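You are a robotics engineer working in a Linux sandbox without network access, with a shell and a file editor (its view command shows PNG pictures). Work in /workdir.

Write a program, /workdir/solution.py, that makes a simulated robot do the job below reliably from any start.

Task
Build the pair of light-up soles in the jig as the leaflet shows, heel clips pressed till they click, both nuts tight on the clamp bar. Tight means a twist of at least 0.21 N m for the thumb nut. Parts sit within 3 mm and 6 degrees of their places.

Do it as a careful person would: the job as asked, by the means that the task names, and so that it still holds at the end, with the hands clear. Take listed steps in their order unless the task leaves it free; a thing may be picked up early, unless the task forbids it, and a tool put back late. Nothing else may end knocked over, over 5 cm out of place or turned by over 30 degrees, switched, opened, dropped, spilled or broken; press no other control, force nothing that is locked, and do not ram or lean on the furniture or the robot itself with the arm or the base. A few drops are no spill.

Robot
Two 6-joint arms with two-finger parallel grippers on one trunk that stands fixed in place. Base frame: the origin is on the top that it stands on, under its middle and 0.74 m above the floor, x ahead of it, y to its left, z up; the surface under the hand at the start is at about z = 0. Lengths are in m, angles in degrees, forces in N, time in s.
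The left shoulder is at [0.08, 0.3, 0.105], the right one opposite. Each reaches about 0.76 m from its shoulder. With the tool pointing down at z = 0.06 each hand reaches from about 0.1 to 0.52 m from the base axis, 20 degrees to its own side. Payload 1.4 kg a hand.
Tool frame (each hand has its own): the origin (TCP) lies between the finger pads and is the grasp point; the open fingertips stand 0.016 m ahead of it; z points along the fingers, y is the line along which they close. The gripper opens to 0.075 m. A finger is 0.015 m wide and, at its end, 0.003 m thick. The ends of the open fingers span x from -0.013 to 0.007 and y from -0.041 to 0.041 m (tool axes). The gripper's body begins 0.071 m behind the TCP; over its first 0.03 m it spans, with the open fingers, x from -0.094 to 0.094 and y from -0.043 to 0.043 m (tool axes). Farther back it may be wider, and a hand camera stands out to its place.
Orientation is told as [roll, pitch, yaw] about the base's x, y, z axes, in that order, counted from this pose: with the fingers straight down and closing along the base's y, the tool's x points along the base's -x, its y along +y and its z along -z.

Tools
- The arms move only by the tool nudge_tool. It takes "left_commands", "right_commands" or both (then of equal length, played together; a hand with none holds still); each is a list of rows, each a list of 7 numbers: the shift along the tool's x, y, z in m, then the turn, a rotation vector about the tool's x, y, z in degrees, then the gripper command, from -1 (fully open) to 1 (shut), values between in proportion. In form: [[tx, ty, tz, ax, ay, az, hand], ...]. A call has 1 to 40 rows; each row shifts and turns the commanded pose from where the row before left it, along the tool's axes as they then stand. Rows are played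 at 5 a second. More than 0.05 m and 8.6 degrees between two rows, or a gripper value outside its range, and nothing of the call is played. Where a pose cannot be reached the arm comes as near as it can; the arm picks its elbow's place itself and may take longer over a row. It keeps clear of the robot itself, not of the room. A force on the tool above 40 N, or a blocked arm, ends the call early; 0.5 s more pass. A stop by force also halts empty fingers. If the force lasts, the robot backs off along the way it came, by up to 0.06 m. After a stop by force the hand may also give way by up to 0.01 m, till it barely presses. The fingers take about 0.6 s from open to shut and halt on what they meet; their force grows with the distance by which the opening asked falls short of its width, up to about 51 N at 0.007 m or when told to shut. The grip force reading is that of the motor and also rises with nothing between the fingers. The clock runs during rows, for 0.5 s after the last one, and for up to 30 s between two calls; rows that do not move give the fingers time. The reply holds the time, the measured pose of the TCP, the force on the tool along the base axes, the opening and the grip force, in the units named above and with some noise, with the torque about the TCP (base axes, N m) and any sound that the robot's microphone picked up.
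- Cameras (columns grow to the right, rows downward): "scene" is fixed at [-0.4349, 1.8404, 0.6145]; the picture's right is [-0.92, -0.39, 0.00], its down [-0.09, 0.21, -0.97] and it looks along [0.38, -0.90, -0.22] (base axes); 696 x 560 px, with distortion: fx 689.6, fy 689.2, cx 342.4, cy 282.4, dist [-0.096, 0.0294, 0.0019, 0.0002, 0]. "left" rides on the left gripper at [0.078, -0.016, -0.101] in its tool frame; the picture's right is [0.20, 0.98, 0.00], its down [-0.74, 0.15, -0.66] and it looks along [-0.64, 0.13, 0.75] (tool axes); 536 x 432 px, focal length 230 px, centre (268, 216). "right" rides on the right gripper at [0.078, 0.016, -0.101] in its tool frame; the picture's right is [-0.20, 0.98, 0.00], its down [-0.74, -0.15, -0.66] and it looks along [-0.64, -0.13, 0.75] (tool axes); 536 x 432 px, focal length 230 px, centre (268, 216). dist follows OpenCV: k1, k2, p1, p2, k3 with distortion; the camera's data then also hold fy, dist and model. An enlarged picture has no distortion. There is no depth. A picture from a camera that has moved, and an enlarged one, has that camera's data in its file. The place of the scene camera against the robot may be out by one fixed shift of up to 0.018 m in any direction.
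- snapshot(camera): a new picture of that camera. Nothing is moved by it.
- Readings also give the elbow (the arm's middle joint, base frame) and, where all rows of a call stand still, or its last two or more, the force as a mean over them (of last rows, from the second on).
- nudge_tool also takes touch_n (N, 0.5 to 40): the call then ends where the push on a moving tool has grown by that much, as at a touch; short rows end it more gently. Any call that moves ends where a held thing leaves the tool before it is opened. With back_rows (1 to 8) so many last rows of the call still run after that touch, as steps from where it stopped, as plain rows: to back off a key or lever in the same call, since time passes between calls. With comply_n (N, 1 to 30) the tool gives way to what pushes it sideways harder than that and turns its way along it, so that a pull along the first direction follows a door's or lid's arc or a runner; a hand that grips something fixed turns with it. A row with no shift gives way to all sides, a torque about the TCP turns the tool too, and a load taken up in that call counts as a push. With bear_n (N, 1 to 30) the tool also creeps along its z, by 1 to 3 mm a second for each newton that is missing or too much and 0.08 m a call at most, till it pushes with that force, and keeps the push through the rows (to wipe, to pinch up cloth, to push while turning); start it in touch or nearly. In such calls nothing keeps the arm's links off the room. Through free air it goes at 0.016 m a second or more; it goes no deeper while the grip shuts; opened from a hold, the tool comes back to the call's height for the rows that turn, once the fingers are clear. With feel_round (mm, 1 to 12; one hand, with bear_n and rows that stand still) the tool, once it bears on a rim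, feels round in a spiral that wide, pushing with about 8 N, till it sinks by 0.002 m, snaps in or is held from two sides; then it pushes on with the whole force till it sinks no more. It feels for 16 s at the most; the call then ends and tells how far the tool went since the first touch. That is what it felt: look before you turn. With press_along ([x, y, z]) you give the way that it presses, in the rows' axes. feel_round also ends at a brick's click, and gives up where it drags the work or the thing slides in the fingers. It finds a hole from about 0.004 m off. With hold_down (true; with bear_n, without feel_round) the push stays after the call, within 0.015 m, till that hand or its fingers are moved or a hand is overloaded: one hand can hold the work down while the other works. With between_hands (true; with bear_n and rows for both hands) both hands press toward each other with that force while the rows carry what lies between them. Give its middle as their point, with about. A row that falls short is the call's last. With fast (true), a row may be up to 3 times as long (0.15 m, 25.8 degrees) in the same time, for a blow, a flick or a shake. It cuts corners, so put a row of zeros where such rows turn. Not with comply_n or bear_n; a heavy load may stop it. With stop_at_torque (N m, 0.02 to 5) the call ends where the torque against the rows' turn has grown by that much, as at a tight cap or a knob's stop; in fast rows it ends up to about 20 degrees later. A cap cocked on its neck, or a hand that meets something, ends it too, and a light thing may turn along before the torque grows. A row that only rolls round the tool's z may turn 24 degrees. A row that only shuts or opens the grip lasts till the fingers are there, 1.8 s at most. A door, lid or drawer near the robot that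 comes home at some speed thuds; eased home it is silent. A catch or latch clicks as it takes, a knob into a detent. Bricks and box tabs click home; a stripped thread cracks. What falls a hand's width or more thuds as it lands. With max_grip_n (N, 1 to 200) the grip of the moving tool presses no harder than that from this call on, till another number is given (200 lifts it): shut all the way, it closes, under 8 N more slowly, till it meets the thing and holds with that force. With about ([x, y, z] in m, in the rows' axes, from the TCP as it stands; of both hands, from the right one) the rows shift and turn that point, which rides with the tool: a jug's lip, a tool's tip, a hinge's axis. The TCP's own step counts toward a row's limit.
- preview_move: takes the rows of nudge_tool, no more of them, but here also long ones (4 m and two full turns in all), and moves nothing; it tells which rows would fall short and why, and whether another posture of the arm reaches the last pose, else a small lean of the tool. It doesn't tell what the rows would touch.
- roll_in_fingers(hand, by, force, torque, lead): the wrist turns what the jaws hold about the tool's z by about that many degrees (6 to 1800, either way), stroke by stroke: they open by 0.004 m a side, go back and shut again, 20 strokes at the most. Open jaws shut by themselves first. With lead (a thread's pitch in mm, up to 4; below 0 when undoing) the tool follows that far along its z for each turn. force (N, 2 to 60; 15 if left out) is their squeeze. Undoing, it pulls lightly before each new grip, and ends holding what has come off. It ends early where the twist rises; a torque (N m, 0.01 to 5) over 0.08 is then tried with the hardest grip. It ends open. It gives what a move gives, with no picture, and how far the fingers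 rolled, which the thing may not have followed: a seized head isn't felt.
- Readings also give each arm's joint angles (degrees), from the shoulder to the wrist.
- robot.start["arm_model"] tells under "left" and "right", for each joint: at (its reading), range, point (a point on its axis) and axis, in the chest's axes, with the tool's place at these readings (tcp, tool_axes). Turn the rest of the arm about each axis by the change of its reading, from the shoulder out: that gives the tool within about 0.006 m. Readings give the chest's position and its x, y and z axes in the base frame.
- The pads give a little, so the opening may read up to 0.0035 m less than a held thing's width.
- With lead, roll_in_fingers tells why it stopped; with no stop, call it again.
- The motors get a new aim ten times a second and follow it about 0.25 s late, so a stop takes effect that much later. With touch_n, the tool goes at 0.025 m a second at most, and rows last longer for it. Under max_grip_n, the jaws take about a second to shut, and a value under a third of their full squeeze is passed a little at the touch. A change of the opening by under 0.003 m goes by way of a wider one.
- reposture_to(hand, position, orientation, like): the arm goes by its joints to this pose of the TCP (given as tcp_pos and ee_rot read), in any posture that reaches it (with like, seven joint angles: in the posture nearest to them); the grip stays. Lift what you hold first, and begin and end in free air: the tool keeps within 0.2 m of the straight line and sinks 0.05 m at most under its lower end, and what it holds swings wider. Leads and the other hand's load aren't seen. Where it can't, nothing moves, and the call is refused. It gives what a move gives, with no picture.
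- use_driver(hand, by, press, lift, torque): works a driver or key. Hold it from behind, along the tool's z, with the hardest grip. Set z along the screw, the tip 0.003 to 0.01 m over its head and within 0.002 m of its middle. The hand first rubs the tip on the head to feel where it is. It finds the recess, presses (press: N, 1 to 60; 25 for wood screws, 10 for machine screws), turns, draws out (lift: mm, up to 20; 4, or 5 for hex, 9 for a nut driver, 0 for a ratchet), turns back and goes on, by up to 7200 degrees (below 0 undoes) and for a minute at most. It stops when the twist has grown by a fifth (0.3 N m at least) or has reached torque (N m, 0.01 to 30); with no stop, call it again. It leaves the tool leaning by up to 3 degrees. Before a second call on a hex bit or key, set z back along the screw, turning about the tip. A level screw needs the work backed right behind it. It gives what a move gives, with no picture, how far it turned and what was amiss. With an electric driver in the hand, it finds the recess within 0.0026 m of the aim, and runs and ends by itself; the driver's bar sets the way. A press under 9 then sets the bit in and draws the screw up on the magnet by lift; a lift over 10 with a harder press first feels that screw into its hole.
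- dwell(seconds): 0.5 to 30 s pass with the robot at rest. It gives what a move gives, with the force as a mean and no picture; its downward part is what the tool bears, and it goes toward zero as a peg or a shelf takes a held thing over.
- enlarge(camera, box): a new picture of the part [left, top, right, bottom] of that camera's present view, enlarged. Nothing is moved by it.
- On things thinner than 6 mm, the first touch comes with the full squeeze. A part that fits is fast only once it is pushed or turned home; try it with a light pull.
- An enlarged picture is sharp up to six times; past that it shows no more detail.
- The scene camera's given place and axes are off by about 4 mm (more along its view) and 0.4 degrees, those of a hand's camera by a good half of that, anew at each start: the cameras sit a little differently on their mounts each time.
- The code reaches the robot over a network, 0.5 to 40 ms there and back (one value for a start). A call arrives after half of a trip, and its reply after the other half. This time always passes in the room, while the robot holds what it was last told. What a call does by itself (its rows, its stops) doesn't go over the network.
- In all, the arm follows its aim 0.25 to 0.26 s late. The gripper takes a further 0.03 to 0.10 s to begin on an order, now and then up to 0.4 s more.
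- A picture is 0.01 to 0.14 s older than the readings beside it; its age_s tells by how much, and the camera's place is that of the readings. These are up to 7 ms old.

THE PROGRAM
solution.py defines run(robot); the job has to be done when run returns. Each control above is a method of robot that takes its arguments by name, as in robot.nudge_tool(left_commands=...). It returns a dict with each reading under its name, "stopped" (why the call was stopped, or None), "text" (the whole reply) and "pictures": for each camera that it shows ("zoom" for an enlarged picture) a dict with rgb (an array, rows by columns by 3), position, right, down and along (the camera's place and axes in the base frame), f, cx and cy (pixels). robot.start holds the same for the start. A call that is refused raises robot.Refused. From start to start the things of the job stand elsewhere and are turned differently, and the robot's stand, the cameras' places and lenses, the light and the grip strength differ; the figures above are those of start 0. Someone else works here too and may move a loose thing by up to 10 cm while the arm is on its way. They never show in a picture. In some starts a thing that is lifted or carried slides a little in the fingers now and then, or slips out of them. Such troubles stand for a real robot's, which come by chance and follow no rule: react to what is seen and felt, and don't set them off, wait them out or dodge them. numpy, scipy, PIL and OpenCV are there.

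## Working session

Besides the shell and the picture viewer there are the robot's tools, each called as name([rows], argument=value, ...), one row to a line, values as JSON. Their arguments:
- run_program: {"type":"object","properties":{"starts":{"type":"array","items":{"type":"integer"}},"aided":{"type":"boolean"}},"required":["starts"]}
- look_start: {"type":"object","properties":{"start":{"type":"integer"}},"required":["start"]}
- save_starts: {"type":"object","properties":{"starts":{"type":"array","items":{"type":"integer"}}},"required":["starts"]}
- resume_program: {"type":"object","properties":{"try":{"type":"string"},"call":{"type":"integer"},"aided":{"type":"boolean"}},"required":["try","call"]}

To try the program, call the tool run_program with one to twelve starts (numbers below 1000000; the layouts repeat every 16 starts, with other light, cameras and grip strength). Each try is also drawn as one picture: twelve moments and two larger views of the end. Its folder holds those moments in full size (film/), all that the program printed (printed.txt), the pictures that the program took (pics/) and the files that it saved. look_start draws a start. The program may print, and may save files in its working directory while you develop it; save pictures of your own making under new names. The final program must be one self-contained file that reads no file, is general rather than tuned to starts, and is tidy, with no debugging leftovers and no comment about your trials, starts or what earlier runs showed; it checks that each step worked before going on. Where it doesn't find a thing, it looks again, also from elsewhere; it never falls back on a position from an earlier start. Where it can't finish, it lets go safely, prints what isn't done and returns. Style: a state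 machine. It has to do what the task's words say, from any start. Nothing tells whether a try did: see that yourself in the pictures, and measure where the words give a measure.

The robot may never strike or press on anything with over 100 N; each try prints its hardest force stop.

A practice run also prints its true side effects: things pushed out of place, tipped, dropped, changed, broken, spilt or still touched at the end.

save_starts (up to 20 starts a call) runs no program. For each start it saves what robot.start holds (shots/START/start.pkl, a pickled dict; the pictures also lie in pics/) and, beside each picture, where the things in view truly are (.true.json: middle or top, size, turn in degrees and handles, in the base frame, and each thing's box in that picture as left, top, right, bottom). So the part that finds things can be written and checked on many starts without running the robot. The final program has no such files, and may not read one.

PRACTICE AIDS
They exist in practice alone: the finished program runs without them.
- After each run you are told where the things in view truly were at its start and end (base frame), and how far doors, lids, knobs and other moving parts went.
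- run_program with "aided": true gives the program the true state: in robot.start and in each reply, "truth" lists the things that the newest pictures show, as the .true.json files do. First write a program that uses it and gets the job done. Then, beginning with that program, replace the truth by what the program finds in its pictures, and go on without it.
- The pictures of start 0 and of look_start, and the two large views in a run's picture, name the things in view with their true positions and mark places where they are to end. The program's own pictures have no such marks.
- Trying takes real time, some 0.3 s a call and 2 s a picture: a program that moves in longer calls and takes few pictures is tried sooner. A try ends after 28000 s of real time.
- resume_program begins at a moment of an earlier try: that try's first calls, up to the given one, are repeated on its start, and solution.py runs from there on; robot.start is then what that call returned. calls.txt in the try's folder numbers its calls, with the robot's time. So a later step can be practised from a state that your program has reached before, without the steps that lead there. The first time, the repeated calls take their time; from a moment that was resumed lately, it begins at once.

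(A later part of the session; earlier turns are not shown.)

```bash
cd /workdir && cat src/e_hand.py && sed -n 1,140p src/h_plan.py
```

```text
ONE_STEP = np.repeat([8 * MM, 4 * DEG], 3)
# Slices of a finger (mm): the way from its tip, how far it spreads along x, and its thickness.
FINGER = np.array([(0, 6, 3), (14, 19, 5.5), (27, 30, 7.6), (68, 70, 26), (80, 80, 30)])
BOB = np.array([0, -0.5, -1.2, 1.4, 0, 0]) * DEG


class Trouble(Exception):
    """A step did not work out; the state machine decides how to go on."""


def finger_sections(gap):
    """Corners of the slices of both fingers, from the tips back, in the grip frame."""
    return [np.array([[(x, side * (gap / MM / 2 + y), z) for x in (-5.8, far) for y in (-1, thick)]
                      for z, far, thick in FINGER]) * MM for side in (1, -1)]


@functools.lru_cache(maxsize=200)
def hand_points(gap):
    """Points spread over the outside of a hand and its camera, in the grip frame."""
    points, shares = [], np.linspace(0, 1, 8)[:, None, None]
    for slices in finger_sections(gap + 3 * MM):
        for low, high in zip(slices, slices[1:]):
            for corners in np.linspace(low, high, 3, endpoint=False):
                points += list(corners[:2] + shares * (corners[2:] - corners[:2]))
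    body = [(x, y, 87) for x in np.linspace(-10, 98, 8) for y in np.linspace(-65, 65, 9)]
    body += [(x, y, z) for x in (-10, 98) for y in np.linspace(-65, 65, 7) for z in (120, 160)]
    camera = [(x, y, z) for x, z in ((-80, 103), (-97, 103), (-111, 121))
              for y in np.linspace(-42, 42, 6)]
    return np.vstack(points + [np.array(body + camera) * MM])


def told_pose(shot):
    axes = np.transpose([shot["right"], shot["down"], shot["along"]])
    return pose(nearest_rotation(axes), shot["position"])


class View:
    """Pictures that a hand took from one place."""

    def __init__(self, hand, joints):
        self.hand, self.joints, self.pictures = hand, joints, []

    @property
    def frame(self):
        return self.hand.calibration.true_frame(self.joints)

    @property
    def camera(self):
        return self.frame @ self.hand.mount


class Hand:
    """One arm with its gripper and camera. Poses given to it and by it are true ones."""

    def __init__(self, robot, name):
        self.robot, self.name, self.side = robot, name, 1 if name == "left" else -1
        self.linkage = Linkage(robot.start, name)
        self.calibration = Calibration(self.linkage)
        self.opening, self.bench = WIDE_OPEN, np.array([80.0, 120.0, 130.0])
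        self.load = self.hold = None
        self.sounds = ""
        self.read(robot.start)
        self.aim = self.reading
        self.mount = self.told_mount = inverse(self.reading) @ told_pose(robot.start["pictures"][name])

    def read(self, reply):
        angles = Rotation.from_euler("xyz", reply[self.name + "_ee_rot"], degrees=True)
        self.reading = pose(angles.as_matrix() @ TOOL_DOWN, reply[self.name + "_tcp_pos"]) @ GRIP
        self.joints = self.linkage.joints_at(self.reading)
        self.gap = reply[self.name + "_finger_gap"]
        self.force = np.array(reply[self.name + "_ft_force"])
        self.twist = reply[self.name + "_torque"][2]
        self.sounds += reply.get("heard") or ""
        return reply

    @property
    def frame(self):
        return self.calibration.true_frame(self.joints)

    @property
    def facing(self):
        """The yaw of the hand when its wrist is not rolled."""
        return self.joints[0] * self.linkage.senses[0]

    @property
    def foot(self):
        return apply(self.calibration.anchor, self.linkage.foot)

    def reading_for(self, frame):
        return self.linkage.chain(self.calibration.joints_for(frame))[0]

    def rows_to(self, aims):
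        """The rows of a call that leads through some motor poses."""
        rows, grip = [], np.clip(1 - 2 * self.opening / WIDE_OPEN, -1, 1)
        for before, aim in zip([self.aim] + aims, aims):
            step = GRIP @ inverse(before) @ aim @ inverse(GRIP)
            rows.append([float(value) for value in (*step[:3, 3], *turn_vector(step) / DEG, grip)])
        return {self.name + "_commands": rows}

    def play(self, aims, rest=0, heed=0.25, **options):
        """Sends the hand through motor poses in one call and gives the reply.

        The share `heed` of the hand's lag is put down to sag, and made up for in later moves.
        """
        reply = self.read(self.robot.nudge_tool(**self.rows_to(aims + aims[-1:] * rest), **options))
        self.aim = aims[-1]
        yielded = reply["stopped"] or "bear_n" in options
        if yielded or "out of reach" in reply["text"]:
            self.aim = self.reading
        elif not options:
            self.heed_lag(heed)
        return reply

    def heed_lag(self, share):
        self.aim = moved(self.aim, share * difference(self.aim, self.reading))

    def follow(self, path, pace, rest):
        """Plays a dense path of motor poses, easing in and out, at `pace` metres a row."""
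        steps = np.array([difference(a, b) for a, b in zip(path, path[1:])])
        lengths = np.maximum(np.linalg.norm(steps[:, :3], axis=1) / pace,
                             np.linalg.norm(steps[:, 3:], axis=1) / min(7 * DEG, pace * 4))
        marks = np.r_[0, np.cumsum(lengths + 1e-9)]
        count = int(marks[-1] * 1.2) + 2
        speeds = np.minimum(np.minimum(np.arange(count), np.arange(count)[::-1]) + 0.7, 2.5)
        speeds = np.ones(count) if count < 14 else speeds
        aims = []
        for mark in np.cumsum(speeds) / speeds.sum() * marks[-1]:
            i = min(np.searchsorted(marks, mark) - 1, len(steps) - 1)
            aims.append(moved(path[i], steps[i] * (mark - marks[i]) / (marks[i + 1] - marks[i])))
        for first in range(0, count, 36):
            reply = self.play(aims[first:first + 36], rest if first + 36 >= count else 0)
            if reply["stopped"]:
                raise Trouble(f"the {self.name} arm was stopped: {reply['stopped']}")
        if not self.is_near(path[-1]) and np.linalg.norm(self.force) < 8:
            miss = difference(self.reading, path[-1]).clip(-2 * ONE_STEP, 2 * ONE_STEP)
            self.play([moved(self.aim, miss / 2), moved(self.aim, miss)], rest=2)
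        if not self.is_near(path[-1]):
            raise Trouble(f"the {self.name} arm did not get to its goal")

    def is_near(self, aim):
        miss = difference(aim, self.reading)
        return np.linalg.norm(miss[:3]) < 15 * MM and np.linalg.norm(miss[3:]) < 7 * DEG

    def travel(self, *frames, pace=30 * MM, rest=2):
        """Goes through poses by even turns of the joints."""
        joints, path = self.linkage.joints_at(self.aim), [self.aim]
        for frame in frames:
            goal = self.calibration.joints_for(frame)
            count = int(np.abs(goal - joints).max() / (4 * DEG)) + 1
            path += [self.linkage.chain(joints + (goal - joints) * (i + 1) / count)[0]
                     for i in range(count)]
            joints = goal
        self.follow(path, pace, rest)

    def slide(self, *frames, pace=12 * MM, rest=1):
        """Goes through poses on straight lines."""
        self.follow([self.aim] + [self.reading_for(frame) for frame in frames], pace, rest)

    def settle(self, frame, level, height, angle=0.5 * DEG, tries=6):
        """Edges the hand to a pose, asking less with each try.

        Each step is a small bob, so that the joints always stop on the same side of their friction.
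        """
        for leeway in 1 + np.arange(tries) / 5:
            miss = difference(self.frame, frame)
            errors = np.linalg.norm(miss[:2]), abs(miss[2]), np.linalg.norm(miss[3:])
            if np.all(errors < leeway * np.array([level, height, angle])):
                self.heed_lag(0.4)
                return
            aim = moved(self.aim, 0.8 * miss.clip(-ONE_STEP, ONE_STEP))
            joints = self.linkage.joints_at(aim)
            bob = [self.linkage.chain(joints + share * BOB)[0] for share in (1, 1, 0.5)]
            self.play(bob + [aim], rest=1, heed=0)

    def press(self, force, rows=4, **options):
        """Lets the hand creep along its fingers till it bears on something."""
        for _ in range(4):
            reply = self.play([self.aim] * rows, bear_n=force, **options)
            if reply["stopped"]:
                raise Trouble(f"the {self.name} arm was stopped: {reply['stopped']}")
            if options or self.force @ self.reading[:3, 2] > 0.5 * force:
                break
        return reply

    def wiggle(self, radius, sway, force):
        """Bears on something and circles once, so that a part on a rim finds its way in."""
        angles = np.pi + np.arange(9) * np.pi / 4
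        steps = [[radius * np.cos(a), radius * np.sin(a), 0, 0, 0, sway * np.sin(2 * a)] for a in angles]
        self.play([moved(self.aim, step) for step in steps] + [self.aim], bear_n=force)

    def roll_to(self, yaw, centre, step, **options):
        """Rolls about an upright axis, `step` a row. Tells whether the call was stopped."""
        sweep = wrap(yaw - self.facing) - wrap(yaw_of(self.frame) - self.facing)
        shares = np.linspace(1, 0, int(abs(sweep) / step) + 2)[1:37]
        aims = [self.reading_for(flat_pose(*centre, yaw - share * sweep)) for share in shares]
        return bool(self.play(aims, **options)["stopped"])

    def release(self, gap):
        """Takes the weight off the load and lets go of it."""
        self.play([self.aim @ flat_pose(0, 0, 2 * MM)])
        self.open(gap)
        self.load = None

    def open(self, gap):
        self.opening = min(gap, WIDE_OPEN)
        self.play([self.aim] * 2)

    def shut(self, force=200):
        self.opening = 0.0
        self.play([self.aim] * 2, max_grip_n=force)

    def picture(self, shot):
        picture = Picture(shot, self.bench)
        to_camera = inverse(self.mount)
        for slices in finger_sections(self.gap):
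            for low, high in zip(slices, slices[1:]):
                picture.cover(apply(to_camera, np.vstack([low, high])), 0.006)
        body = [(x, y, z) for x in (-14, 100) for y in (-75, 75) for z in (75, 120)]
        picture.cover(apply(to_camera, np.array(body) * MM), 0.01)
        return picture

    def view(self):
        shot = self.robot.snapshot(camera=self.name)["pictures"][self.name]
        colour = bench_colour(shot["rgb"])
        self.bench = self.bench if colour is None else colour
        view = View(self, self.linkage.joints_at(told_pose(shot) @ inverse(self.told_mount)))
        view.pictures.append(self.picture(shot))
        return view

    def enlarge(self, view, points):
        """Adds an enlarged picture of some points to a view that was just taken."""
        wide = view.pictures[0]
        pixels = wide.project(apply(inverse(view.camera), points)).clip(0, wide.size)
        size = wide.size * np.clip(((np.ptp(pixels, axis=0) + 24) / wide.size).max(), 0.2, 1)
        corner = np.clip((pixels.min(0) + pixels.max(0) - size) / 2, 0, wide.size - size)
        box = [int(value) for value in (*corner, *(corner + size))]
        view.pictures.append(
            self.picture(self.robot.enlarge(camera=self.name, box=box)["pictures"]["zoom"]))

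    def find_mount(self, views):
        """Learns where the camera truly sits from where it sees the open fingers."""
        pivot, steps = inverse(self.told_mount), []
        for view in views:
            picture = copy.copy(view.pictures[0])
            picture.free = np.ones_like(picture.free)
            fit = fit_edges([picture], [(SHAPES["fingers", 0], pivot)], pivot,
                            [3 * MM] * 3 + [0.15 * DEG] * 3, 5 * MM)
            steps.append(np.r_[fit.support, fit.step])
        best = sorted(steps, key=lambda step: -step[0])[:max(3, len(steps) // 3)]
        self.mount = inverse(pivot @ moved(np.eye(4), np.median(best, 0)[1:]))

    def polar(self, swing, reach, height, lean=0.0):
        """A pose given from the arm's foot; `swing` counts outward, away from the other arm."""
        return (flat_pose(*self.foot, self.side * swing)
                @ pose(turn([0, -lean, 0]), (reach, 0, height)))

    def clears_itself(self, frame):
        """Whether the hand can come down to a pose without meeting its own arm."""
        if np.linalg.norm((frame @ [0, 0, 0.13, 1])[:2] - self.foot[:2]) > 0.19:
            return True
        outside = shifted(frame, unit((frame[:3, 3] - self.foot) * [1, 1, 0]) * 0.1)
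        frames = [outside, frame @ flat_pose(0, 0, 45 * MM), shifted(frame, -3 * MM * frame[:3, 0]), frame]
        rows = self.rows_to([self.reading_for(frame) for frame in frames])
        return "robot's body" not in self.robot.preview_move(**rows)["text"]

    def within_reach(self, frame):
        """The pose, leant and rolled back as little as the joints' limits ask for."""
        outward = unit((frame[:3, 3] - self.foot) * [1, 1, 0])
        roll = self.linkage.solve(frame)[0][5] * self.linkage.senses[5]
        for rolled in (frame, frame @ flat_pose(0, 0, 0, np.clip(roll, -100 * DEG, 100 * DEG) - roll)):
            leant = np.array([moved(rolled, np.r_[0, 0, 0, np.cross(outward, UP) * lean])
                              for lean in sorted(np.arange(-20, 50, 2) * DEG, key=abs)])
            reached = self.calibration.room(leant) > 1.5 * DEG
            if reached.any():
                return leant[reached.argmax()]
        raise Trouble(f"the {self.name} arm cannot reach {frame[:3, 3].round(2)}")

    def outline(self):
        """Points on the hand and on what it holds, in the grip frame."""
        points = hand_points(round(max(self.gap, self.opening), 3))
        if self.load is None:
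            return points
        edges = self.load.shape.edges[::4, :3] * MM
        return np.vstack([points, apply(self.hold, edges), apply(self.hold, edges * [1, 1, 0])])

    def raised(self, frame, height):
        """The pose drawn back along the fingers till hand and load are at a height."""
        for _ in range(2):
            rise = max(0.0, height - apply(frame, self.outline())[:, 2].min())
            frame = self.within_reach(shifted(frame, frame[:3, 2] * rise / frame[2, 2]))
        return frame

    def drawn_in(self, frame):
        outward = (frame[:3, 3] - self.foot) * [1, 1, 0]
        return self.within_reach(shifted(frame, unit(outward) * min(0, 0.3 - np.linalg.norm(outward))))

    def swept(self, frames):
        """Points that hand and load pass on the way through some poses."""
        joints = [self.linkage.solve(inverse(self.calibration.anchor) @ frame)[0] for frame in frames]
        path = [self.calibration.anchor @ self.linkage.chain(between)[0]
                for start, end in zip(joints, joints[1:])
                for between in np.linspace(start, end, int(np.abs(end - start).max() / (2 * DEG)) + 2)]
        outline = self.outline()
        return np.vstack([apply(frame, outline) for frame in path])


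# -------------------------------------------------------------------------------------- grasps

BAR_GRIP = 56.0


class Grasp:
    """A way to hold a part: the grip frame in the part's frame.

    A `fine` grasp is good for fitting the part; the others serve only to bring it nearer. The
    `landing` is the grasp as it is when the part has been set down.
    """

    def __init__(self, place, yaw, lean, width, fine, cost):
        x, y, height = place
        if height > 0:
            height = max(height, min(height, 2.5) + 5.5 * abs(np.sin(lean)))
        self.frame = flat_pose(x * MM, y * MM, height * MM, yaw) @ pose(turn([0, -lean, 0]))
        self.width, self.fine, self.label = width * MM, fine, (x, y, yaw)
        self.cost, self.landing = cost + (lean / (12 * DEG)) ** 2 + 2 * (lean != 0), self

    def fits(self, gap):
        """Whether shut fingers with this gap can be holding the part."""
        return max(self.width - 7 * MM, 0.5 * MM) < gap < self.width + (3 if self.fine else 5) * MM

    def fouls(self, shape):
        """Whether the fingers would meet the part anywhere but where they are to hold it."""
        x, y, z = (apply(inverse(self.frame), shape.edges[:, :3] * MM) / MM).T
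        far, thick = (np.interp(z, FINGER[:, 0], FINGER[:, k]) for k in (1, 2))
        aside = np.abs(y) - self.width / MM / 2
        return np.any((z > -1) & (x > -7) & (x < far + 2) & (aside > 4.5) & (aside < thick + 9))

    def hand_frame(self, frame, gap=0.0):
        """The hand's pose for a part at `frame`, with the fingertips clear of the bench.

        The hand follows a part's tilt only by a third, and reaches down to its lower side.
        """
        aligned = frame @ self.frame
        hand = moved(aligned, np.r_[0, 0, 0, 2 / 3 * np.cross(frame[:3, 2], UP)])
        height = hand[2, 3] - self.width / 2 * (abs(aligned[2, 1]) - abs(hand[2, 1]))
        lowest = 0.6 * MM + 6 * MM * abs(hand[2, 0]) + gap / 2 * abs(hand[2, 1])
        return pose(hand[:3, :3], (*hand[:2, 3], max(height, lowest)))


def breadth(outline, yaw, offset=0.0):
    """Where fingers that close across `yaw`, `offset` off the middle, meet an outline."""
    ends = np.vstack([outline, outline[:1]]) @ turn([0, 0, yaw])[:2, :2]
    dense = np.vstack([np.linspace(a, b, int(np.linalg.norm(b - a)) + 2) for a, b in zip(ends, ends[1:])])
    across = dense[np.abs(dense[:, 0] - offset) < 5.5, 1]
    return turn([0, 0, yaw])[:2, :2] @ [offset, (across.max() + across.min()) / 2], np.ptp(across)


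def righting_grasps(shape, middle):
    """Grasps along the axis about which a part has fallen.

    Most of them land it with another lean of the hand, and so turn it back onto its feet.
    """
    middle, grasps = apply(shape.lie, middle), []
    for spin, way, lean in itertools.product(np.arange(0, 6.28, shape.period), (1, -1), range(-32, 49, 8)):
        yaw = spin + (way < 0) * np.pi
        tip = middle - turn([0, 0, yaw]) @ turn([0, -lean * DEG, 0]) @ [0, 0, 4]
        place, width = (*tip[:2], max(tip[2], 2.5)), breadth(shape.outline, 0, middle[0])[1]
        grasps.append(Grasp(place, yaw, lean * DEG, width, False, 0))
        for landing in (46, -32):
            back = np.sign(shape.fall) * way * (landing - lean)
            if back >= shape.least_turn:
                grasp = Grasp(place, yaw, lean * DEG, width, False, abs(90 - back) / 2.5)
                final = (way < 0) * np.pi - shape.yaw * DEG
                hand = pose(turn([0, 0, final]) @ turn([0, -landing * DEG, 0]))
                points = apply(hand @ inverse(grasp.frame), shape.edges[:, :3] * MM) / MM
                grasp.landing = Grasp((*-points[:, :2].mean(0), max(-points[:, 2].min(), 2.5)),
                                      final, landing * DEG, width, False, 0)
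                grasps.append(grasp)
    return grasps


def grasps_of(name, form):
    shape = SHAPES[name, form]
    outline, grasps = shape.outline, []

    def add(point, height, yaw, width, fine, cost, steepest):
        for lean in np.r_[0, -10, -20, -28, 8:steepest + 1:4] * DEG:
            grasps.append(Grasp((*point, height), yaw, lean, width, fine and lean == 0, cost))

    def add_pinches(loop, wall, height, cost, steepest):
        for at, along in loop:
            middle = at + wall / 2 * np.array([-along[1], along[0]])
            for way in (1, -1):
                add(middle, height, np.arctan2(*way * along[::-1]), wall, False, cost, steepest)

    tangents = list(zip(outline, unit(np.gradient(outline, axis=0))))
    if shape.tipped:
        middle = {"heel clip": (12, 0, 9.4), "thumb nut": (0, 0, 10.6)}.get(name, (0, 0, 5.7))
        grasps = righting_grasps(shape, middle)
    elif name in SOLES:
        height = {"outsole": 3.0, "midsole": 10.0, "insole": 1.3}[name]
        for offset, yaw in itertools.product((-18, -52, 5), (0, np.pi)):
            (point, width), fine = breadth(outline, 0, offset), offset == -18
            add(point, 0.0 if fine and name == "insole" else height, yaw, width, fine, 4 * (not fine), 28)
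        point, width = breadth(outline, 0, -18)
        wall = {"outsole": 2.6, "midsole": 19.5}.get(name)
        for yaw, flank in itertools.product((0, np.pi), (1, -1) if wall else ()):
            add(point + [0, flank * (width - wall) / 2], height + 2.5, yaw, wall, False, 6, 28)
        if name == "outsole":
            add_pinches(tangents[1::22], wall, height + 2.5, 9, 12)
    elif name == "clamp bar":
        for yaw in (0, np.pi):
            add((-BAR_GRIP * np.cos(yaw), 0), 3.0, yaw, breadth(outline, 0)[1], True, 0, 20)
            for offset in (0, BAR_GRIP * np.cos(yaw), 90, -90):
                add((offset, 0), 3.0, yaw, breadth(outline, 0)[1], False, abs(offset) / 15, 20)
    elif name == "heel clip":
        point, width = breadth(outline, 0, 12)
        for yaw in (0, np.pi):
            add(point, 7.0, yaw, width, True, 0, 48)
        add_pinches(tangents[6:len(outline) // 2 - 5:3], 2.8, 11.0, 3, 48)
    else:
        for yaw in np.arange(0, 360, 10) * DEG:
            askew = 0 if name == "thumb nut" else abs(wrap(yaw, np.pi / 2)) / DEG
            width = breadth(outline, yaw)[1]
            add((0, 0), 5.5, yaw, width, askew < 1, (askew > 1) * 2 + askew / 6 + width / 10, 48)
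    return [grasp for grasp in grasps if not grasp.fouls(shape)]


GRASPS = {key: grasps_of(*key) for key in SHAPES if key[0] not in ("jig", "fingers")}


class Move:
    """One hand takes a part with a grasp and puts it at `goal`: its seat or a spot on the bench.

    `slack` is how far the fingertips may be kept from their depth by what lies around the part;
    `onward` are the grasps with which the part is to be taken on if it is set down.
    """

    def __init__(self, hand, thing, grasp, gap, slack, cost):
        self.hand, self.thing, self.grasp = hand, thing, grasp
        self.gap, self.slack, self.cost = gap, slack, cost
        self.goal = self.base = self.seat = self.onward = None
        self.final = self.on_stud = False
```

```bash
cd /workdir && cat dev/sol_dev.py dev/jobrun.py dev/x_tip.py dev/x_drop.py dev/sm.sh dev/tipsm.sh; ls runs | tail -15
```

```text
import sys
sys.path.insert(0,'/workdir/dev')
from jobrun import *
def run(robot):
    drive(robot)
from devrun import *
import traceback
def wrapf(obj,name,after):
    f=getattr(obj,name)
    def g(*a,**k):
        r=f(*a,**k);after(r,*a,**k);return r
    setattr(obj,name,g)
JOB=[None];VERB=[1]
def extra(r): return (r['stopped'] or '')+' '.join(l for l in r['text'].split('\n') if not l.startswith(('left_','right_','time_s','chest','left joints','right joints')))[:260]
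def relof(h):
    j=JOB[0];m=j.move
    if m is not None and h.load is not None and m.final: return 'rel '+str(show(inverse(m.base.frame@m.seat)@h.frame@h.hold))
    return 'at '+str(show(h.frame))
def p_play(r,h,aims,rest=0,**o):
    e=extra(r)
    if o or e: log(f'   [{h.robot.n}] {h.name[0]} {o}',relof(h),'F',h.force,'T',h.twist,'gap',mm(h.gap),e)
wrapf(Hand,'play',p_play)
wrapf(Hand,'settle',lambda r,h,f,*a,**k: VERB[0] and log(f'   [{h.robot.n}] settled',d6(difference(f,h.frame))))
FITS=[];LAST=[None]
def p_fit(r,pics,bodies,pivot,doubt,reach,others=(),start=None):
    FITS.append(r);r.change=r.frame@inverse(pivot);LAST[0]=r.all=(pics,bodies,others,r)
wrapf(base,'fit_edges',p_fit)
def pic(tag):
    pics,bodies,others,r=LAST[0]
    ims=[draw(p,[(s,r.change@f) for s,f in bodies],others,scale=1.5) for p in pics]
    savepic(f'v{JOB[0].robot.n:04d}_{tag}',np.hstack([cv2.resize(i,(804,648)) for i in ims]))
def p_g(tag):
    def f(r,j,view,*a,**k):
        if FITS:
            b=max(FITS,key=lambda x:x.support)
            if VERB[0]: log(f'   [{j.robot.n}] {tag} n={len(FITS)} sup {b.support:.2f} seen {b.seen:.0f} step',d6(b.step),(relof(view.hand) if tag=='jig' and view.hand.load else ''))
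            LAST[0]=b.all
            if b.support<.75 or VERB[0]>1: pic(tag)
        FITS.clear()
    return f
def p_gauge(r,j,view,things,doubt,*a,**k):
    thing=things[0];b=r[0];LAST[0]=b.all;log(f'   [{j.robot.n}] gauge {thing.name} z{doubt[2]} sup {b.support:.2f} seen {b.seen:.0f} step',d6(b.step))
    if b.support<.75 or VERB[0]>1: pic(thing.name.split()[-1]+str(doubt[2]))
    FITS.clear()
wrapf(Job,'gauge',p_gauge)
wrapf(Job,'take_aim',lambda r,j:log('        ->',relof(j.main)))
for n,t in(('gauge_load','load'),('spot','spot')):
    if hasattr(Job,n): wrapf(Job,n,p_g(t))
wrapf(Job,'look',lambda *a,**k:FITS.clear())
def p_print(*a): print(*a);log('!!',*a)
base.print=p_print
def drive(robot,ck=None,until=lambda j:False):
    if ck: robot,job=restore(robot,ck if ck[0]=='/' else '/workdir/runs/'+ck)
    else: robot=Counting(robot);job=Job(robot)
    JOB[0]=job
    while job.state and not until(job):
        m=job.move
        log(f'== {job.state} {job.step} [{robot.n}] t={robot.t:.0f}',(f'{m.thing.form} {m.hand.name} {"final" if m.final else show(m.goal)[[0,1,5]]} thing {show(m.thing.frame)} grasp {show(m.grasp.frame)} gap {mm(m.gap)}' if job.state=='approach' else ''))
        try:
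            job.state=job.advance()
            if job.state=='recover' and LAST[0]: pic('trouble')
        except Exception as e:
            log(traceback.format_exc());print('CRASH',job.state,job.step,repr(e))
            break
        if job.state: save(robot,job,f'{robot.n}_{job.state}')
    log('END',job.state,job.step,f't={robot.t:.0f} cpu={time.process_time():.0f}')
    return job

def offline(run,ck,**k):
    """replays a run's trace from a checkpoint, in tmp/off"""
    os.makedirs('/workdir/tmp/off',exist_ok=True);os.chdir('/workdir/tmp/off');os.system('rm -f *')
    try: return drive(Replay(run,int(ck.split('_')[0])),f'{run}/ck_{ck}.pkl',**k)
    except EndOfTrace as e: print('end of trace',e);return JOB[0]

base.log=log;base.show=show;base.savepic=savepic
"""tips each small part over before it is fitted"""
from jobrun import *
def run(robot):
    seed=int(abs(robot.start['left_tcp_pos'][0]*1e4+robot.start['right_tcp_pos'][2]*1e5+robot.start['left_ft_force'][0]*1e3));rng=np.random.default_rng(seed)
    todo={};plan=Planner.plan;ferry=Job.ferry
    def tipping(thing,sign,yaws):
        sh=thing.shape;out=[]
        mid=np.array({"heel clip": (12, 0, 9.4), "thumb nut": (0, 0, 10.6)}.get(thing.name, (0, 0, 5.7)),float)
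        if sh.tipped: mid=apply(sh.lie,mid)
        for y0 in yaws:
          for way in(1,-1):
            for lean in range(-32,49,8):
                yaw=y0+(way<0)*np.pi;tip=mid-turn([0,0,yaw])@turn([0,-lean*DEG,0])@[0,0,4]
                w=breadth(sh.outline,y0,mid[0] if y0==0 else 0)[1]
                for landing in(48,-32):
                    t=sign*way*(lean-landing)
                    if t>=76:
                        g=Grasp((*tip[:2],max(tip[2],2.5)),yaw,lean*DEG,w,False,abs(90-t)*2)
                        H=pose(turn([0,0,yaw])@turn([0,-landing*DEG,0]));P=apply(H@inverse(g.frame),sh.edges[:,:3]*MM)/MM
                        g.landing=Grasp((*-P[:,:2].mean(0),max(-P[:,2].min(),2.5)),yaw,landing*DEG,w,False,0)
                        if not g.fouls(sh): out.append(g)
        return out
    def plan2(P,thing,place):
        j=JOB[0]
        if thing.name in (*POCKETS,'heel clip','thumb nut'):
            if j.step not in todo: todo[j.step]=[1+(thing.name not in ('gel pad','arch shank') and rng.random()<.4),rng.choice([1,-1]),rng.choice([0,np.pi/2]) if thing.name in POCKETS else 0]
            n,sign,y0=todo[j.step]
            if n>0:
                if thing.shape.tipped: sign=np.sign(thing.shape.fall);y0=0
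                yaws=np.arange(12)*30*DEG if thing.name=='thumb nut' and not thing.shape.tipped else [y0]
                G=tipping(thing,sign,yaws);chart=P.bench.heights(without=thing)
                moves=[m for h in P.hands for m in P.picks(h,thing,chart,G)[:10]]
                if moves:
                    m=P.set_down(moves,list(P.fitting_grasps(thing,place)));m.tip=True;return m
        return plan(P,thing,place)
    def ferry2(j):
        m=j.move
        if not getattr(m,'tip',0): return ferry(j)
        todo[j.step][0]-=1
        if 1:
            h=m.hand;goal=m.goal@m.grasp.landing.frame;z=rng.uniform(4,30)*MM if rng.random()<.3 else .5*MM
            j.go(h,h.raised(goal,max(z,.018)));h.slide(h.raised(goal,z));h.settle(h.raised(goal,z),.003,.0007,.02,tries=3);m.thing.frame=laid_down(h.frame@h.hold);h.open(m.gap);h.load=None;j.back_off(h,.02)
            log('   TIP dropped from',mm(z))
        else: ferry(j);log('   TIP set')
        j.lost=m.thing;return 'choose'
    Planner.plan=plan2;Job.ferry=ferry2
    wrapf(Bench,'add',lambda r,b,t:log('   FOUND',t.name,t.form,round(t.merit,2),t.lies_level,show(t.frame)))
    drive(robot)
from jobrun import *
P=[0.5]
def run(robot):
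    seed=int(abs(robot.start['left_tcp_pos'][0]*1e4+robot.start['right_tcp_pos'][2]*1e5+robot.start['left_ft_force'][0]*1e3));rng=np.random.default_rng(seed)
    done=set();seen=set();play=Hand.play
    def drop(h,aims,rest=0,**o):
        j=JOB[0]
        if h.load is not None and j.state in('fit','ferry') and len(aims)>=8 and not o and j.move not in seen:
            seen.add(j.move)
            if j.step not in done and rng.random()<P[0]:
                done.add(j.step);k=int(rng.integers(1,min(18,len(aims)-2)))
                rows=h.rows_to(aims[:k+2]);key=h.name+'_commands'
                for r in rows[key][k-1:]: r[6]=float(max(-1,1-2*(h.gap+.012)/WIDE_OPEN))
                h.read(h.robot.nudge_tool(**rows));h.aim=aims[k+1]
                play(h,[h.aim]*2)
                log('   INJ',j.step,'row',k,'at',show(h.frame@h.hold),'gap',mm(h.gap))
                if j.move.grasp.fits(h.gap): log('   (still held)');h.open(h.gap+.012);h.slide(shifted(h.frame,.02*UP));h.shut()
                raise Trouble(f'injected drop {j.step}')
        return play(h,aims,rest,**o)
    Hand.play=drop
    base.print=lambda *a:(log('!!',*a),None if 'injected' in a[0] else print(*a))
    drive(robot)
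#!/bin/bash
# compact summary of runs
for r in "$@"; do echo "#### $r"; grep -E -B${B:-0} '^!!|^== search|^END|left the tool|Traceback' /workdir/runs/$r/log.txt | grep -v '^--' | cut -c1-${W:-170}; done
#!/bin/bash
for r in "$@"; do echo "### $r"; grep -E '^== approach.* on |TIP|FOUND|^!!|^END' /workdir/runs/$r/log.txt | sed -E 's/ +/ /g; s/thing \[.*grasp//; s/step.*//; s/== approach//; s/ t=[0-9]+//; s/ 0\. 0\. 0\.//' | cut -c1-130; done
034_start95
035_start96
035_start97
036_start96
036_start97
036_start98
036_start99
037_start100
037_start101
037_start102
037_start103
037_start104
037_start105
037_start106
037_start107
```

```bash
cd /workdir && awk '/^== insert \(.midsole., -1\)/{f=1} f{print} /^== recover/{if(f)exit}' runs/037_start104/log.txt | sed -E 's/ +/ /g' | cut -c1-170 | grep -v gauge | head -90
```

```text
== insert ('midsole', -1) [312] t=345 
 [313] r {'heed': 0} rel [-0.14 0.49 10.6 0.15 -0.36 -0.38] F [-0.2 -0.3 0.1] T 0.02 gap 59.7 
 [314] r {'heed': 0} rel [-0.88 -0.6 9.46 -0.32 0.35 -0.08] F [ 0. 0.3 -0.4] T 0.01 gap 59.7 
 [315] r {'heed': 0} rel [ 0.29 0.02 10.04 0.05 -0.15 0.12] F [ 0.5 -0.4 0.5] T 0.0 gap 59.7 
 [315] settled [ 0.28 -0.04 -0.01 0.05 -0.16 0.12]
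 [316] r {'bear_n': 4} rel [ 0.61 -0.05 4.63 0.14 -0.36 0.12] F [-0.2 -0.4 1.4] T -0.01 gap 59.7 
 [317] r {'bear_n': 4} rel [ 0.12 -0.03 3.53 0.14 -0.36 0.22] F [ 0.5 -0.8 3.8] T -0.01 gap 59.2 
 [318] r {'bear_n': 4} rel [ 0.23 -0.16 2.23 0.14 -0.36 0.12] F [-0.9 -0.6 1.1] T 0.04 gap 59.2 
 [319] r {'bear_n': 4} rel [ 0.19 0.18 1.7 0.14 -0.26 0.22] F [ 0. -0.5 2.5] T 0.05 gap 59.2 
 [321] r {'heed': 0} rel [ 0.05 0.49 14.13 0.05 -0.15 0.32] F [-0.4 -0.4 -0.8] T -0.02 gap 59.2 
 [321] settled [ 0.06 0.37 1.08 0.05 -0.15 0.32]
 [323] load n=1 sup 1.00 seen 599 step [ 0.27 0.03 -0.32 0.04 -0.86 -0.02] 
 -> rel [ 0.7 0.3 14.06 0.07 -1.03 0.33]
 [324] r {'heed': 0} rel [-0.27 0.44 10.27 0.01 -0.25 -0.07] F [ 0.9 -0.5 0.1] T 0.01 gap 59.2 
 [325] r {'heed': 0} rel [-0.64 -0.53 9.81 -0.08 -0.05 -0.17] F [-1.4 -0.7 -0.7] T -0.01 gap 59.2 
 [326] r {'heed': 0} rel [-0.52 0.7 10.83 -0.09 -0.15 -0.07] F [-0.3 0.4 -0.2] T 0.04 gap 59.2 
 [326] settled [ 0.48 0.38 0.78 -0.09 -0.15 -0.07]
 [327] r {'bear_n': 4} rel [ 0.18 1.04 8.21 0. -0.35 -0.07] F [ 0.1 -0.2 2.8] T 0.02 gap 59.2 
 [328] r {'bear_n': 4} rel [ 0.16 1.25 7.99 0.2 -0.56 -0.27] F [-1.3 0. 3.4] T 0.03 gap 59.2 
 [329] r {'bear_n': 4} rel [ 0.25 1.29 7.99 0.3 -0.56 -0.27] F [ 0.5 -0.5 4.6] T -0.01 gap 59.2 
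 [331] r {'heed': 0} rel [-0.41 0.78 12.36 0.02 0.05 0.03] F [-0.4 0.2 0.5] T 0.03 gap 59.2 
 [331] settled [-0.38 0.76 -0.63 0.02 0.05 0.03]
 [333] load n=1 sup 0.97 seen 637 step [-0.12 0. 0.22 0.02 1.01 -0.01] 
 -> rel [-1.02 1.29 12.4 0.01 1.06 0.01]
 [334] r {'heed': 0} rel [-2.19 -0.68 10.09 -0.01 0.57 -0.09] F [1.2 0.9 0.4] T -0.02 gap 59.2 
 [335] r {'heed': 0} rel [-0.13 0.45 10.95 0.15 -0.42 0.11] F [ 0.9 -0.1 0. ] T 0.03 gap 59.2 
 [336] r {'heed': 0} rel [-0.97 -0.29 10.51 -0.04 -0.02 0.21] F [-0.1 -0.1 0. ] T -0.02 gap 59.2 
 [336] settled [ 0.38 -0.04 0.51 -0.04 -0.02 0.21]
 [337] r {'bear_n': 4} rel [-1.45 -0.36 7.72 0.06 -0.02 0.21] F [0.5 1.4 3.4] T 0.0 gap 59.2 
 [338] r {'bear_n': 4} rel [-0.75 -0.36 3.58 -0.14 -0.42 -0.1 ] F [-0.8 -0.8 3.7] T -0.05 gap 59.3 
 [339] r {'bear_n': 4} rel [-0.65 -0.56 3.68 -0.14 -0.42 -0.1 ] F [-1. 0.2 2.4] T -0.02 gap 59.3 
 [341] r {'heed': 0} rel [-0.28 -0.14 13.03 -0.03 0.18 0.31] F [ 0.6 0.1 -0.1] T 0.0 gap 59.3 
 [341] settled [-0.23 -0.25 0.09 -0.03 0.18 0.31]
 [343] load n=1 sup 0.94 seen 673 step [-0.37 -0.03 0.67 -0.07 2.96 0.01] 
 -> rel [-1.32 0.13 12.62 -0.14 3.11 0.45]
 [344] r {'heed': 0} rel [ 0.26 -0.25 9.7 0.08 0.63 0.05] F [ 0.9 -0.6 0.2] T 0.0 gap 59.3 
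 [345] r {'heed': 0} rel [ 1.89 0.1 10.75 0.26 -0.06 -0.03] F [-0.9 0.4 -0.6] T 0.0 gap 59.3 
 [346] r {'heed': 0} rel [ 1.5 0.28 10.45 0.16 -0.06 0.06] F [0.2 0.2 1. ] T 0.01 gap 59.3 
 [346] settled [ 0.19 0.55 0.35 0.16 -0.06 0.06]
 [347] r {'bear_n': 4} rel [ 0.69 0.22 5.8 0.16 -0.17 -0.04] F [-0.9 -0.5 0.4] T 0.02 gap 59.3 
 [348] r {'bear_n': 4} rel [ 0.18 0.07 3.47 0.06 -0.07 -0.05] F [-1.3 0.1 4. ] T -0.06 gap 59.3 
 [349] r {'bear_n': 4} rel [ 0.38 -0.46 3.38 0.06 -0.07 -0.15] F [-2.2 -0.5 5. ] T 0.01 gap 59.3 
 [350] r {'bear_n': 4} rel [ 0.38 -0.36 3.38 0.06 -0.07 -0.15] F [-1.3 -1.5 4.2] T 0.01 gap 59.3 
 [352] r {'heed': 0} rel [ 1.05 0.26 13.5 -0.24 0.05 0.14] F [-0.9 0.5 -0.4] T -0.02 gap 59.3 
 [352] settled [ 1.09 0.21 0.52 -0.24 0.05 0.14]
 [354] load n=1 sup 0.99 seen 649 step [ 0.59 0.04 -0.66 0.04 -2.61 -0.05] 
 -> rel [ 2.49 -0.48 13.47 -0.17 -2.51 -0.08]
 [355] r {'heed': 0} rel [ 1.64 -0.35 10.32 0.09 -0.74 -0.07] F [-0.6 -0.1 -0.2] T 0.02 gap 59.3 
 [356] r {'heed': 0} rel [ 2.41 -0.26 11.01 0.11 -0.44 -0.17] F [-0.2 0. -0.7] T -0.01 gap 59.3 
 [357] r {'heed': 0} rel [ 1.91 -0.07 9.9 0.01 -0.14 0.23] F [-0.5 0.4 -0.6] T -0.02 gap 59.3 
 [357] settled [ 0.23 0.18 -0.17 0.01 -0.14 0.23]
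 [358] r {'bear_n': 4} rel [ 2.62 0.23 7.81 0.01 -0.14 0.23] F [-1.2 -0.5 5.6] T -0.05 gap 59.3 
 [359] r {'bear_n': 4} rel [ 2.58 1.16 7.68 0.4 -0.35 0.13] F [-0.6 -1.1 5. ] T -0.01 gap 59.3 
 [360] r {'bear_n': 4} rel [ 2.68 0.96 7.68 0.4 -0.35 0.13] F [-0.1 -0.4 4.4] T -0.01 gap 59.3 
 [362] r {'heed': 0} rel [ 0.5 -0.33 12.41 -0.07 0.35 0.13] F [ 0.4 -0.2 0. ] T 0.02 gap 59.3 
 [362] settled [ 0.57 -0.39 -0.49 -0.06 0.35 0.13]
 [364] load n=1 sup 0.95 seen 655 step [ 0.04 0.01 -0.04 -0.03 0.24 0. ] 
 -> rel [ 0.3 0.01 12.53 -0.05 0.61 0.19]
 [365] r {'heed': 0} rel [ 0.94 -1.3 9.54 -0.17 -0.17 0.08] F [ 0.5 -0.3 0.2] T 0.01 gap 59.3 
 [365] settled [ 0.25 0.03 -0.54 -0.17 -0.17 0.08]
 [366] r {'bear_n': 4} rel [ 1.24 -1.2 6.02 -0.08 -0.38 -0.02] F [0.2 1.4 1.7] T 0.03 gap 59.3 
 [367] r {'bear_n': 4} rel [ 0.76 -0.63 3.43 0.02 -0.38 0.09] F [-0.2 -0.4 4.8] T 0.0 gap 59.4 
 [368] r {'bear_n': 4} rel [ 0.44 -0.41 3.32 0.13 -0.09 0.29] F [-0.4 0.3 5.4] T 0.03 gap 59.4 
 [369] r {'bear_n': 4} rel [ 0.44 -0.55 3.32 0.13 -0.09 0.19] F [0. 0.4 4.3] T 0.02 gap 59.4 
 [371] r {'heed': 0} rel [ 1.22 0.21 13.14 0.14 0.01 -0.31] F [ 0.8 -0.4 -0.9] T -0.04 gap 59.4 
 [371] settled [ 1.23 0.26 0.14 0.14 0.01 -0.31]
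 [373] load n=1 sup 0.99 seen 591 step [ 0.57 0.03 -0.65 0.14 -2.51 -0.04] 
 -> rel [ 2.4 0.31 13.29 0.28 -2.47 -0.33]
 [374] r {'heed': 0} rel [-0.2 -0.27 11.47 -0.16 -1.07 -0.02] F [-0.1 0.1 -0.3] T -0.03 gap 59.4 
 [375] r {'heed': 0} rel [-1.54 0.38 9.94 -0.23 -0.19 -0.11] F [ 1. -0.5 -1. ] T 0.01 gap 59.4 
 [375] settled [ 0.08 -0.55 -0.15 -0.23 -0.19 -0.11]
 [376] r {'bear_n': 4} rel [-0.8 0.65 8.38 -0.13 -0.29 -0.02] F [0.8 0.9 2.9] T -0.01 gap 59.4 
 [377] r {'bear_n': 4} rel [-0.96 1.02 8.22 -0.04 -0.39 -0.22] F [-1.4 -0.5 4.4] T -0.01 gap 59.4 
 [378] r {'bear_n': 4} rel [-0.86 1.02 8.22 -0.04 -0.39 -0.22] F [ 0.2 -0.7 4.9] T -0.02 gap 59.4 
 [380] r {'heed': 0} rel [-0.31 0.3 12.6 -0.13 -0.08 0.38] F [ 0. -0.1 -0.4] T 0.0 gap 59.4 
 [380] settled [-0.32 0.2 -0.42 -0.13 -0.08 0.38]
 [382] load n=1 sup 0.97 seen 603 step [-0.11 -0.01 0.15 -0.07 0.86 -0.01] 
 -> rel [-0.98 0.92 12.39 -0.24 0.66 0.5 ]
 [383] r {'heed': 0} rel [-0.85 -1.68 10.29 -0.05 0.16 -0. ] F [ 0.8 0. -0.6] T 0.02 gap 59.4 
 [384] r {'heed': 0} rel [ 1.01 -1.15 10.87 0.04 -0.04 -0.11] F [0.1 0.4 0. ] T -0.02 gap 59.4 
 [385] r {'heed': 0} rel [-0.53 -1.88 9.1 -0.05 0.16 -0. ] F [0. 0. 1.3] T -0.01 gap 59.4 
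 [385] settled [-0.49 -0.2 -0.87 -0.05 0.16 -0. ]
 [386] r {'bear_n': 4} rel [ 0.14 -1.34 8.17 0.04 -0.04 -0.01] F [1.2 0.7 3.7] T 0.01 gap 59.4 
 [387] r {'bear_n': 4} rel [ 0.31 -1.79 8.02 -0.07 -0.44 -0.31] F [-0.1 0.4 4.8] T 0.05 gap 59.4 
 [388] r {'bear_n': 4} rel [ 0.31 -1.79 8.12 -0.07 -0.44 -0.31] F [0.3 0.8 4.6] T 0.02 gap 59.4 
 [390] r {'heed': 0} rel [ 0.23 -0.46 11.28 -0.05 0.16 -0. ] F [0.9 0.6 0. ] T 0.01 gap 59.4 
 [391] r {'heed': 0} rel [ 0.74 0.26 13.31 0.14 0.06 0.09] F [-0.2 -0.3 -0.3] T 0.01 gap 59.4 
 [391] settled [0.78 0.18 0.33 0.14 0.06 0.09]
 [393] load n=1 sup 0.97 seen 635 step [-0.02 0.02 0.13 -0.03 0.63 -0.01] 
 -> rel [ 0.83 -0.39 12.99 0.09 0.73 0.01]
```

```bash
cd /workdir && cat dev/st.py | head -40; sed -n 140,290p src/h_plan.py
```

```text
import re,sys,collections,numpy as np
num=lambda s:[float(x) for x in s.split()]
rows=collections.defaultdict(list)
sel=[a for a in sys.argv[1:] if not a[0].isdigit()]
for run in [a for a in sys.argv[1:] if a[0].isdigit()]:
    state=step=None;cur=None
    for l in open(f'/workdir/runs/{run}/log.txt'):
        m=re.match(r"== (\w+) \('([\w ]+)', (-?\d)\) \[(\d+)\]",l)
        if m:
            state,step=m[1],m[2]
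            if state=='fit': cur=dict(run=run[9:]+'@'+m[4],peck=[],chk=[],load=[],last=None,tamp=0);rows[step].append(cur)
            if state=='tamp': cur['tamp']+=1
            continue
        if cur is None: continue
        if l.startswith('RES'): cur['peck']=[];continue
        m=re.search(r"'bear_n': (\d+).*?\} rel \[(.*?)\] F \[(.*?)\]",l)
        if m and state in('insert','snap','let_go'):
            cur['last']=num(m[2])
            if state=='insert':
                if not cur['peck']: cur['peck'].append([])
                cur['peck'][-1].append(cur['last'][2])
        if 'settled' in l and state=='insert': cur['peck'].append([])
        m=re.search(r"load n=\d+ sup ([\d.]+)",l)
        if m: cur['load'].append(float(m[1]))
        m=re.search(r"gauge ([\w ]+) z([\d.]+) sup ([\d.]+) seen (\d+) step \[(.*?)\]",l)
        if m and state=='check' and m[1]==step: cur['chk'].append((float(m[3]),num(m[5])))
for step,R in rows.items():
    if sel and step.split()[-1] not in sel: continue
    print('#',step)
    for c in R:
        if not c['last']: continue
        ch=c['chk'];P=[p for p in c['peck'] if p]
        print('  ',c['run'].ljust(7),' / '.join(f'{p[0]:.1f}'+(f'>{p[-1]:.1f}' if len(p)>2 else f',{p[-1]:.1f}' if len(p)>1 else '') for p in P),'| end',' '.join(f'{v:.1f}' for v in c['last'][:3]),'| ld %.2f'%min(c['load']),*('| z%.1f t%.1f firm %.2f d%.1f'%(a[1][2],np.hypot(*a[1][3:5]),b[0],np.hypot(*b[1][:2])) for a,b in zip(ch[::2],ch[1::2])))

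    @property
    def grip_frame(self):
        return self.grasp.hand_frame(self.thing.frame, self.gap)

    @property
    def failures(self):
        return self.thing.failures[self.hand.name, self.grasp.label]


class Planner:
    """Chooses the hand, the grasp and, where one move is not enough, a spot to set a part down."""
    BACK_OFF = pose(None, (0, 0, 18 * MM))

    def __init__(self, bench, hands, main):
        self.bench, self.hands, self.main = bench, hands, main

    def room(self, hand, frames):
        room = hand.calibration.room
        return np.minimum(room(frames), room(frames @ self.BACK_OFF))

    def free_gap(self, chart, frame, grasp, slack=0.0):
        """How wide the fingers may open around a part without touching anything; or None.

        The farther a point of the hand is from the fingertips, the more room it is given.
        """
        for spare in (18 * MM, 12 * MM, 8 * MM):
            gap = min(grasp.width + spare, WIDE_OPEN)
            points = np.maximum(hand_points(gap), [-1, -1, slack])
            points = np.vstack([points, points + [0, 0, 25 * MM], points + [0, 0, 50 * MM]])
            placed = apply(grasp.hand_frame(frame, gap), points)
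            heights = self.bench.look_up(chart, placed)
            if np.all(placed[:, 2] > heights + 0.07 * (heights > 0) * (points[:, 2] - slack)):
                return gap
        return None

    def picks(self, hand, thing, chart, grasps, slack=0.0):
        """The moves that can begin with one of these grasps, the easiest first."""
        frames = np.array([grasp.hand_frame(thing.frame) for grasp in grasps])
        moves = []
        for grasp, room in zip(grasps, self.room(hand, frames)):
            gap = self.free_gap(chart, thing.frame, grasp, slack) if room > 1 * DEG else None
            if gap:
                tight = max(0, 16 - (gap - grasp.width) / MM) / 2 + max(0, 4 - room / DEG)
                cost = grasp.cost + tight + 6 * thing.failures[hand.name, grasp.label]
                moves.append(Move(hand, thing, grasp, gap, slack, cost))
        moves = sorted(moves, key=lambda move: move.cost)
        able = (move for move in moves if hand.clears_itself(move.grip_frame))
        return list(itertools.islice(able, 40))

    def fitting_grasps(self, thing, seat):
        """The fine grasps with which the main hand can put a part on its seat, and in what pose."""
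        upright, options = (thing.name, 0 if thing.shape.tipped else thing.form), {}
        yaws = np.arange(0, 6.28, SHAPES[upright].period)
        goals = np.array([seat @ flat_pose(0, 0, 0, yaw) for yaw in yaws])
        for grasp in GRASPS[upright]:
            if grasp.fine:
                frames = goals @ grasp.frame
                roll = np.abs(self.main.linkage.solve(frames)[0][:, 5])
                room = self.room(self.main, frames)
                strain = roll + 12 * np.maximum(0, 7 * DEG - room)
                strain[(room <= 0) | (roll > 112 * DEG)] = np.inf
                if strain.min() < np.inf:
                    options[grasp] = goals[strain.argmin()]
        if not options:
            raise Trouble(f"no hand reaches the place of the {thing.name}")
        return options

    def spots(self, thing, chart):
        """Poses on bare bench where a part has room, with what speaks against each."""
        space = self.bench.elbow_room(chart)
        centres = np.stack(np.meshgrid(np.arange(0.14, 0.56, 0.016), np.arange(-0.7, 0.71, 0.016)), -1)
        centres = centres[self.bench.look_up(space, centres) > 22 * MM]
        for hand in self.hands:
            centres = centres[np.linalg.norm(centres - hand.foot[:2], axis=1) > 0.2]
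        outline = cv2.convexHull((thing.shape.outline * MM).astype(np.float32))[:, 0]
        outline = outline[::1 + len(outline) // 24]
        frames, costs = [], []
        for yaw in np.arange(0, 2 * np.pi, 15 * DEG):
            frame = flat_pose(0, 0, 0, yaw)
            spare = self.bench.look_up(space, centres[:, None] + outline @ frame[:2, :2].T).min(1)
            fits = spare > 8 * MM
            frames.append(np.tile(frame, (fits.sum(), 1, 1)))
            frames[-1][:, :2, 3] = centres[fits]
            costs.append(np.maximum(0, 30 - spare[fits] / MM) / 5)
        return np.concatenate(frames), np.concatenate(costs)

    def set_down(self, moves, onward):
        """The best of some moves, bound for a spot from which the main hand can take the part on."""
        chart = self.bench.heights(without=moves[0].thing)
        spots, costs = self.spots(moves[0].thing, chart)
        onward = onward[::1 + len(onward) // 8]
        handy = np.array([self.room(self.main, spots @ grasp.frame) > 5 * DEG for grasp in onward])
        middle = np.array([self.bench.jig.frame[0, 3], 0.25 * self.main.foot[1]])
        distances = np.linalg.norm(spots[:, :2, 3] - middle, axis=1)
        costs = costs + np.where(handy.any(0), 6 * distances, 100 + 66 * distances)

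        def is_free(spot, grasp):
            return self.free_gap(chart, spot, grasp) is not None

        choices = []
        for move in moves:
            reached = np.flatnonzero(self.room(move.hand, spots @ move.grasp.landing.frame) > 4 * DEG)
            for i in reached[np.argsort(costs[reached])][:600:3]:
                next_grasps = [grasp for grasp, able in zip(onward, handy[:, i]) if able]
                if is_free(spots[i], move.grasp.landing) and (
                        not next_grasps or any(is_free(spots[i], grasp) for grasp in next_grasps)):
                    move.goal, move.final, move.onward = spots[i], False, onward
                    choices.append((move.cost + costs[i], move))
                    break
        if not choices:
            raise Trouble(f"there is no room to set the {moves[0].thing.name} down")
        return min(choices, key=lambda choice: choice[0])[1]

    def plan(self, thing, place):
        """The next move that brings a loose part to its place, or nearer to it."""
        chart, grasps = self.bench.heights(without=thing), GRASPS[thing.name, thing.form]
        goals = self.fitting_grasps(thing, place)
        if thing.shape.tipped:
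            onward = [grasp for grasp in grasps if grasp.landing is not grasp]
            grasps = [grasp for grasp in grasps if grasp.landing is grasp]
            moves = [move for hand in self.hands for move in self.picks(hand, thing, chart, onward)[:12]
                     if move.failures < 2]
            if moves:
                return self.set_down(moves, list(goals))
        else:
            onward = list(goals)
            moves = self.picks(self.main, thing, chart, onward)
            if moves and moves[0].failures < 2 and tilt_of(thing.frame) < 5 * DEG:
                moves[0].goal, moves[0].final, moves[0].onward = goals[moves[0].grasp], True, onward
                return moves[0]
        moves = []
        for slack in np.array([0, 4, 9, 16]) * MM:
            for hand in self.hands:
                picks = self.picks(hand, thing, chart, grasps, slack)
                moves += picks[:6] + picks[6::4]
            if any(not move.failures for move in moves):
                break
        if not moves:
            raise Trouble(f"no hand can take the {thing.name} from where it lies")
        return self.set_down(moves, onward)
```

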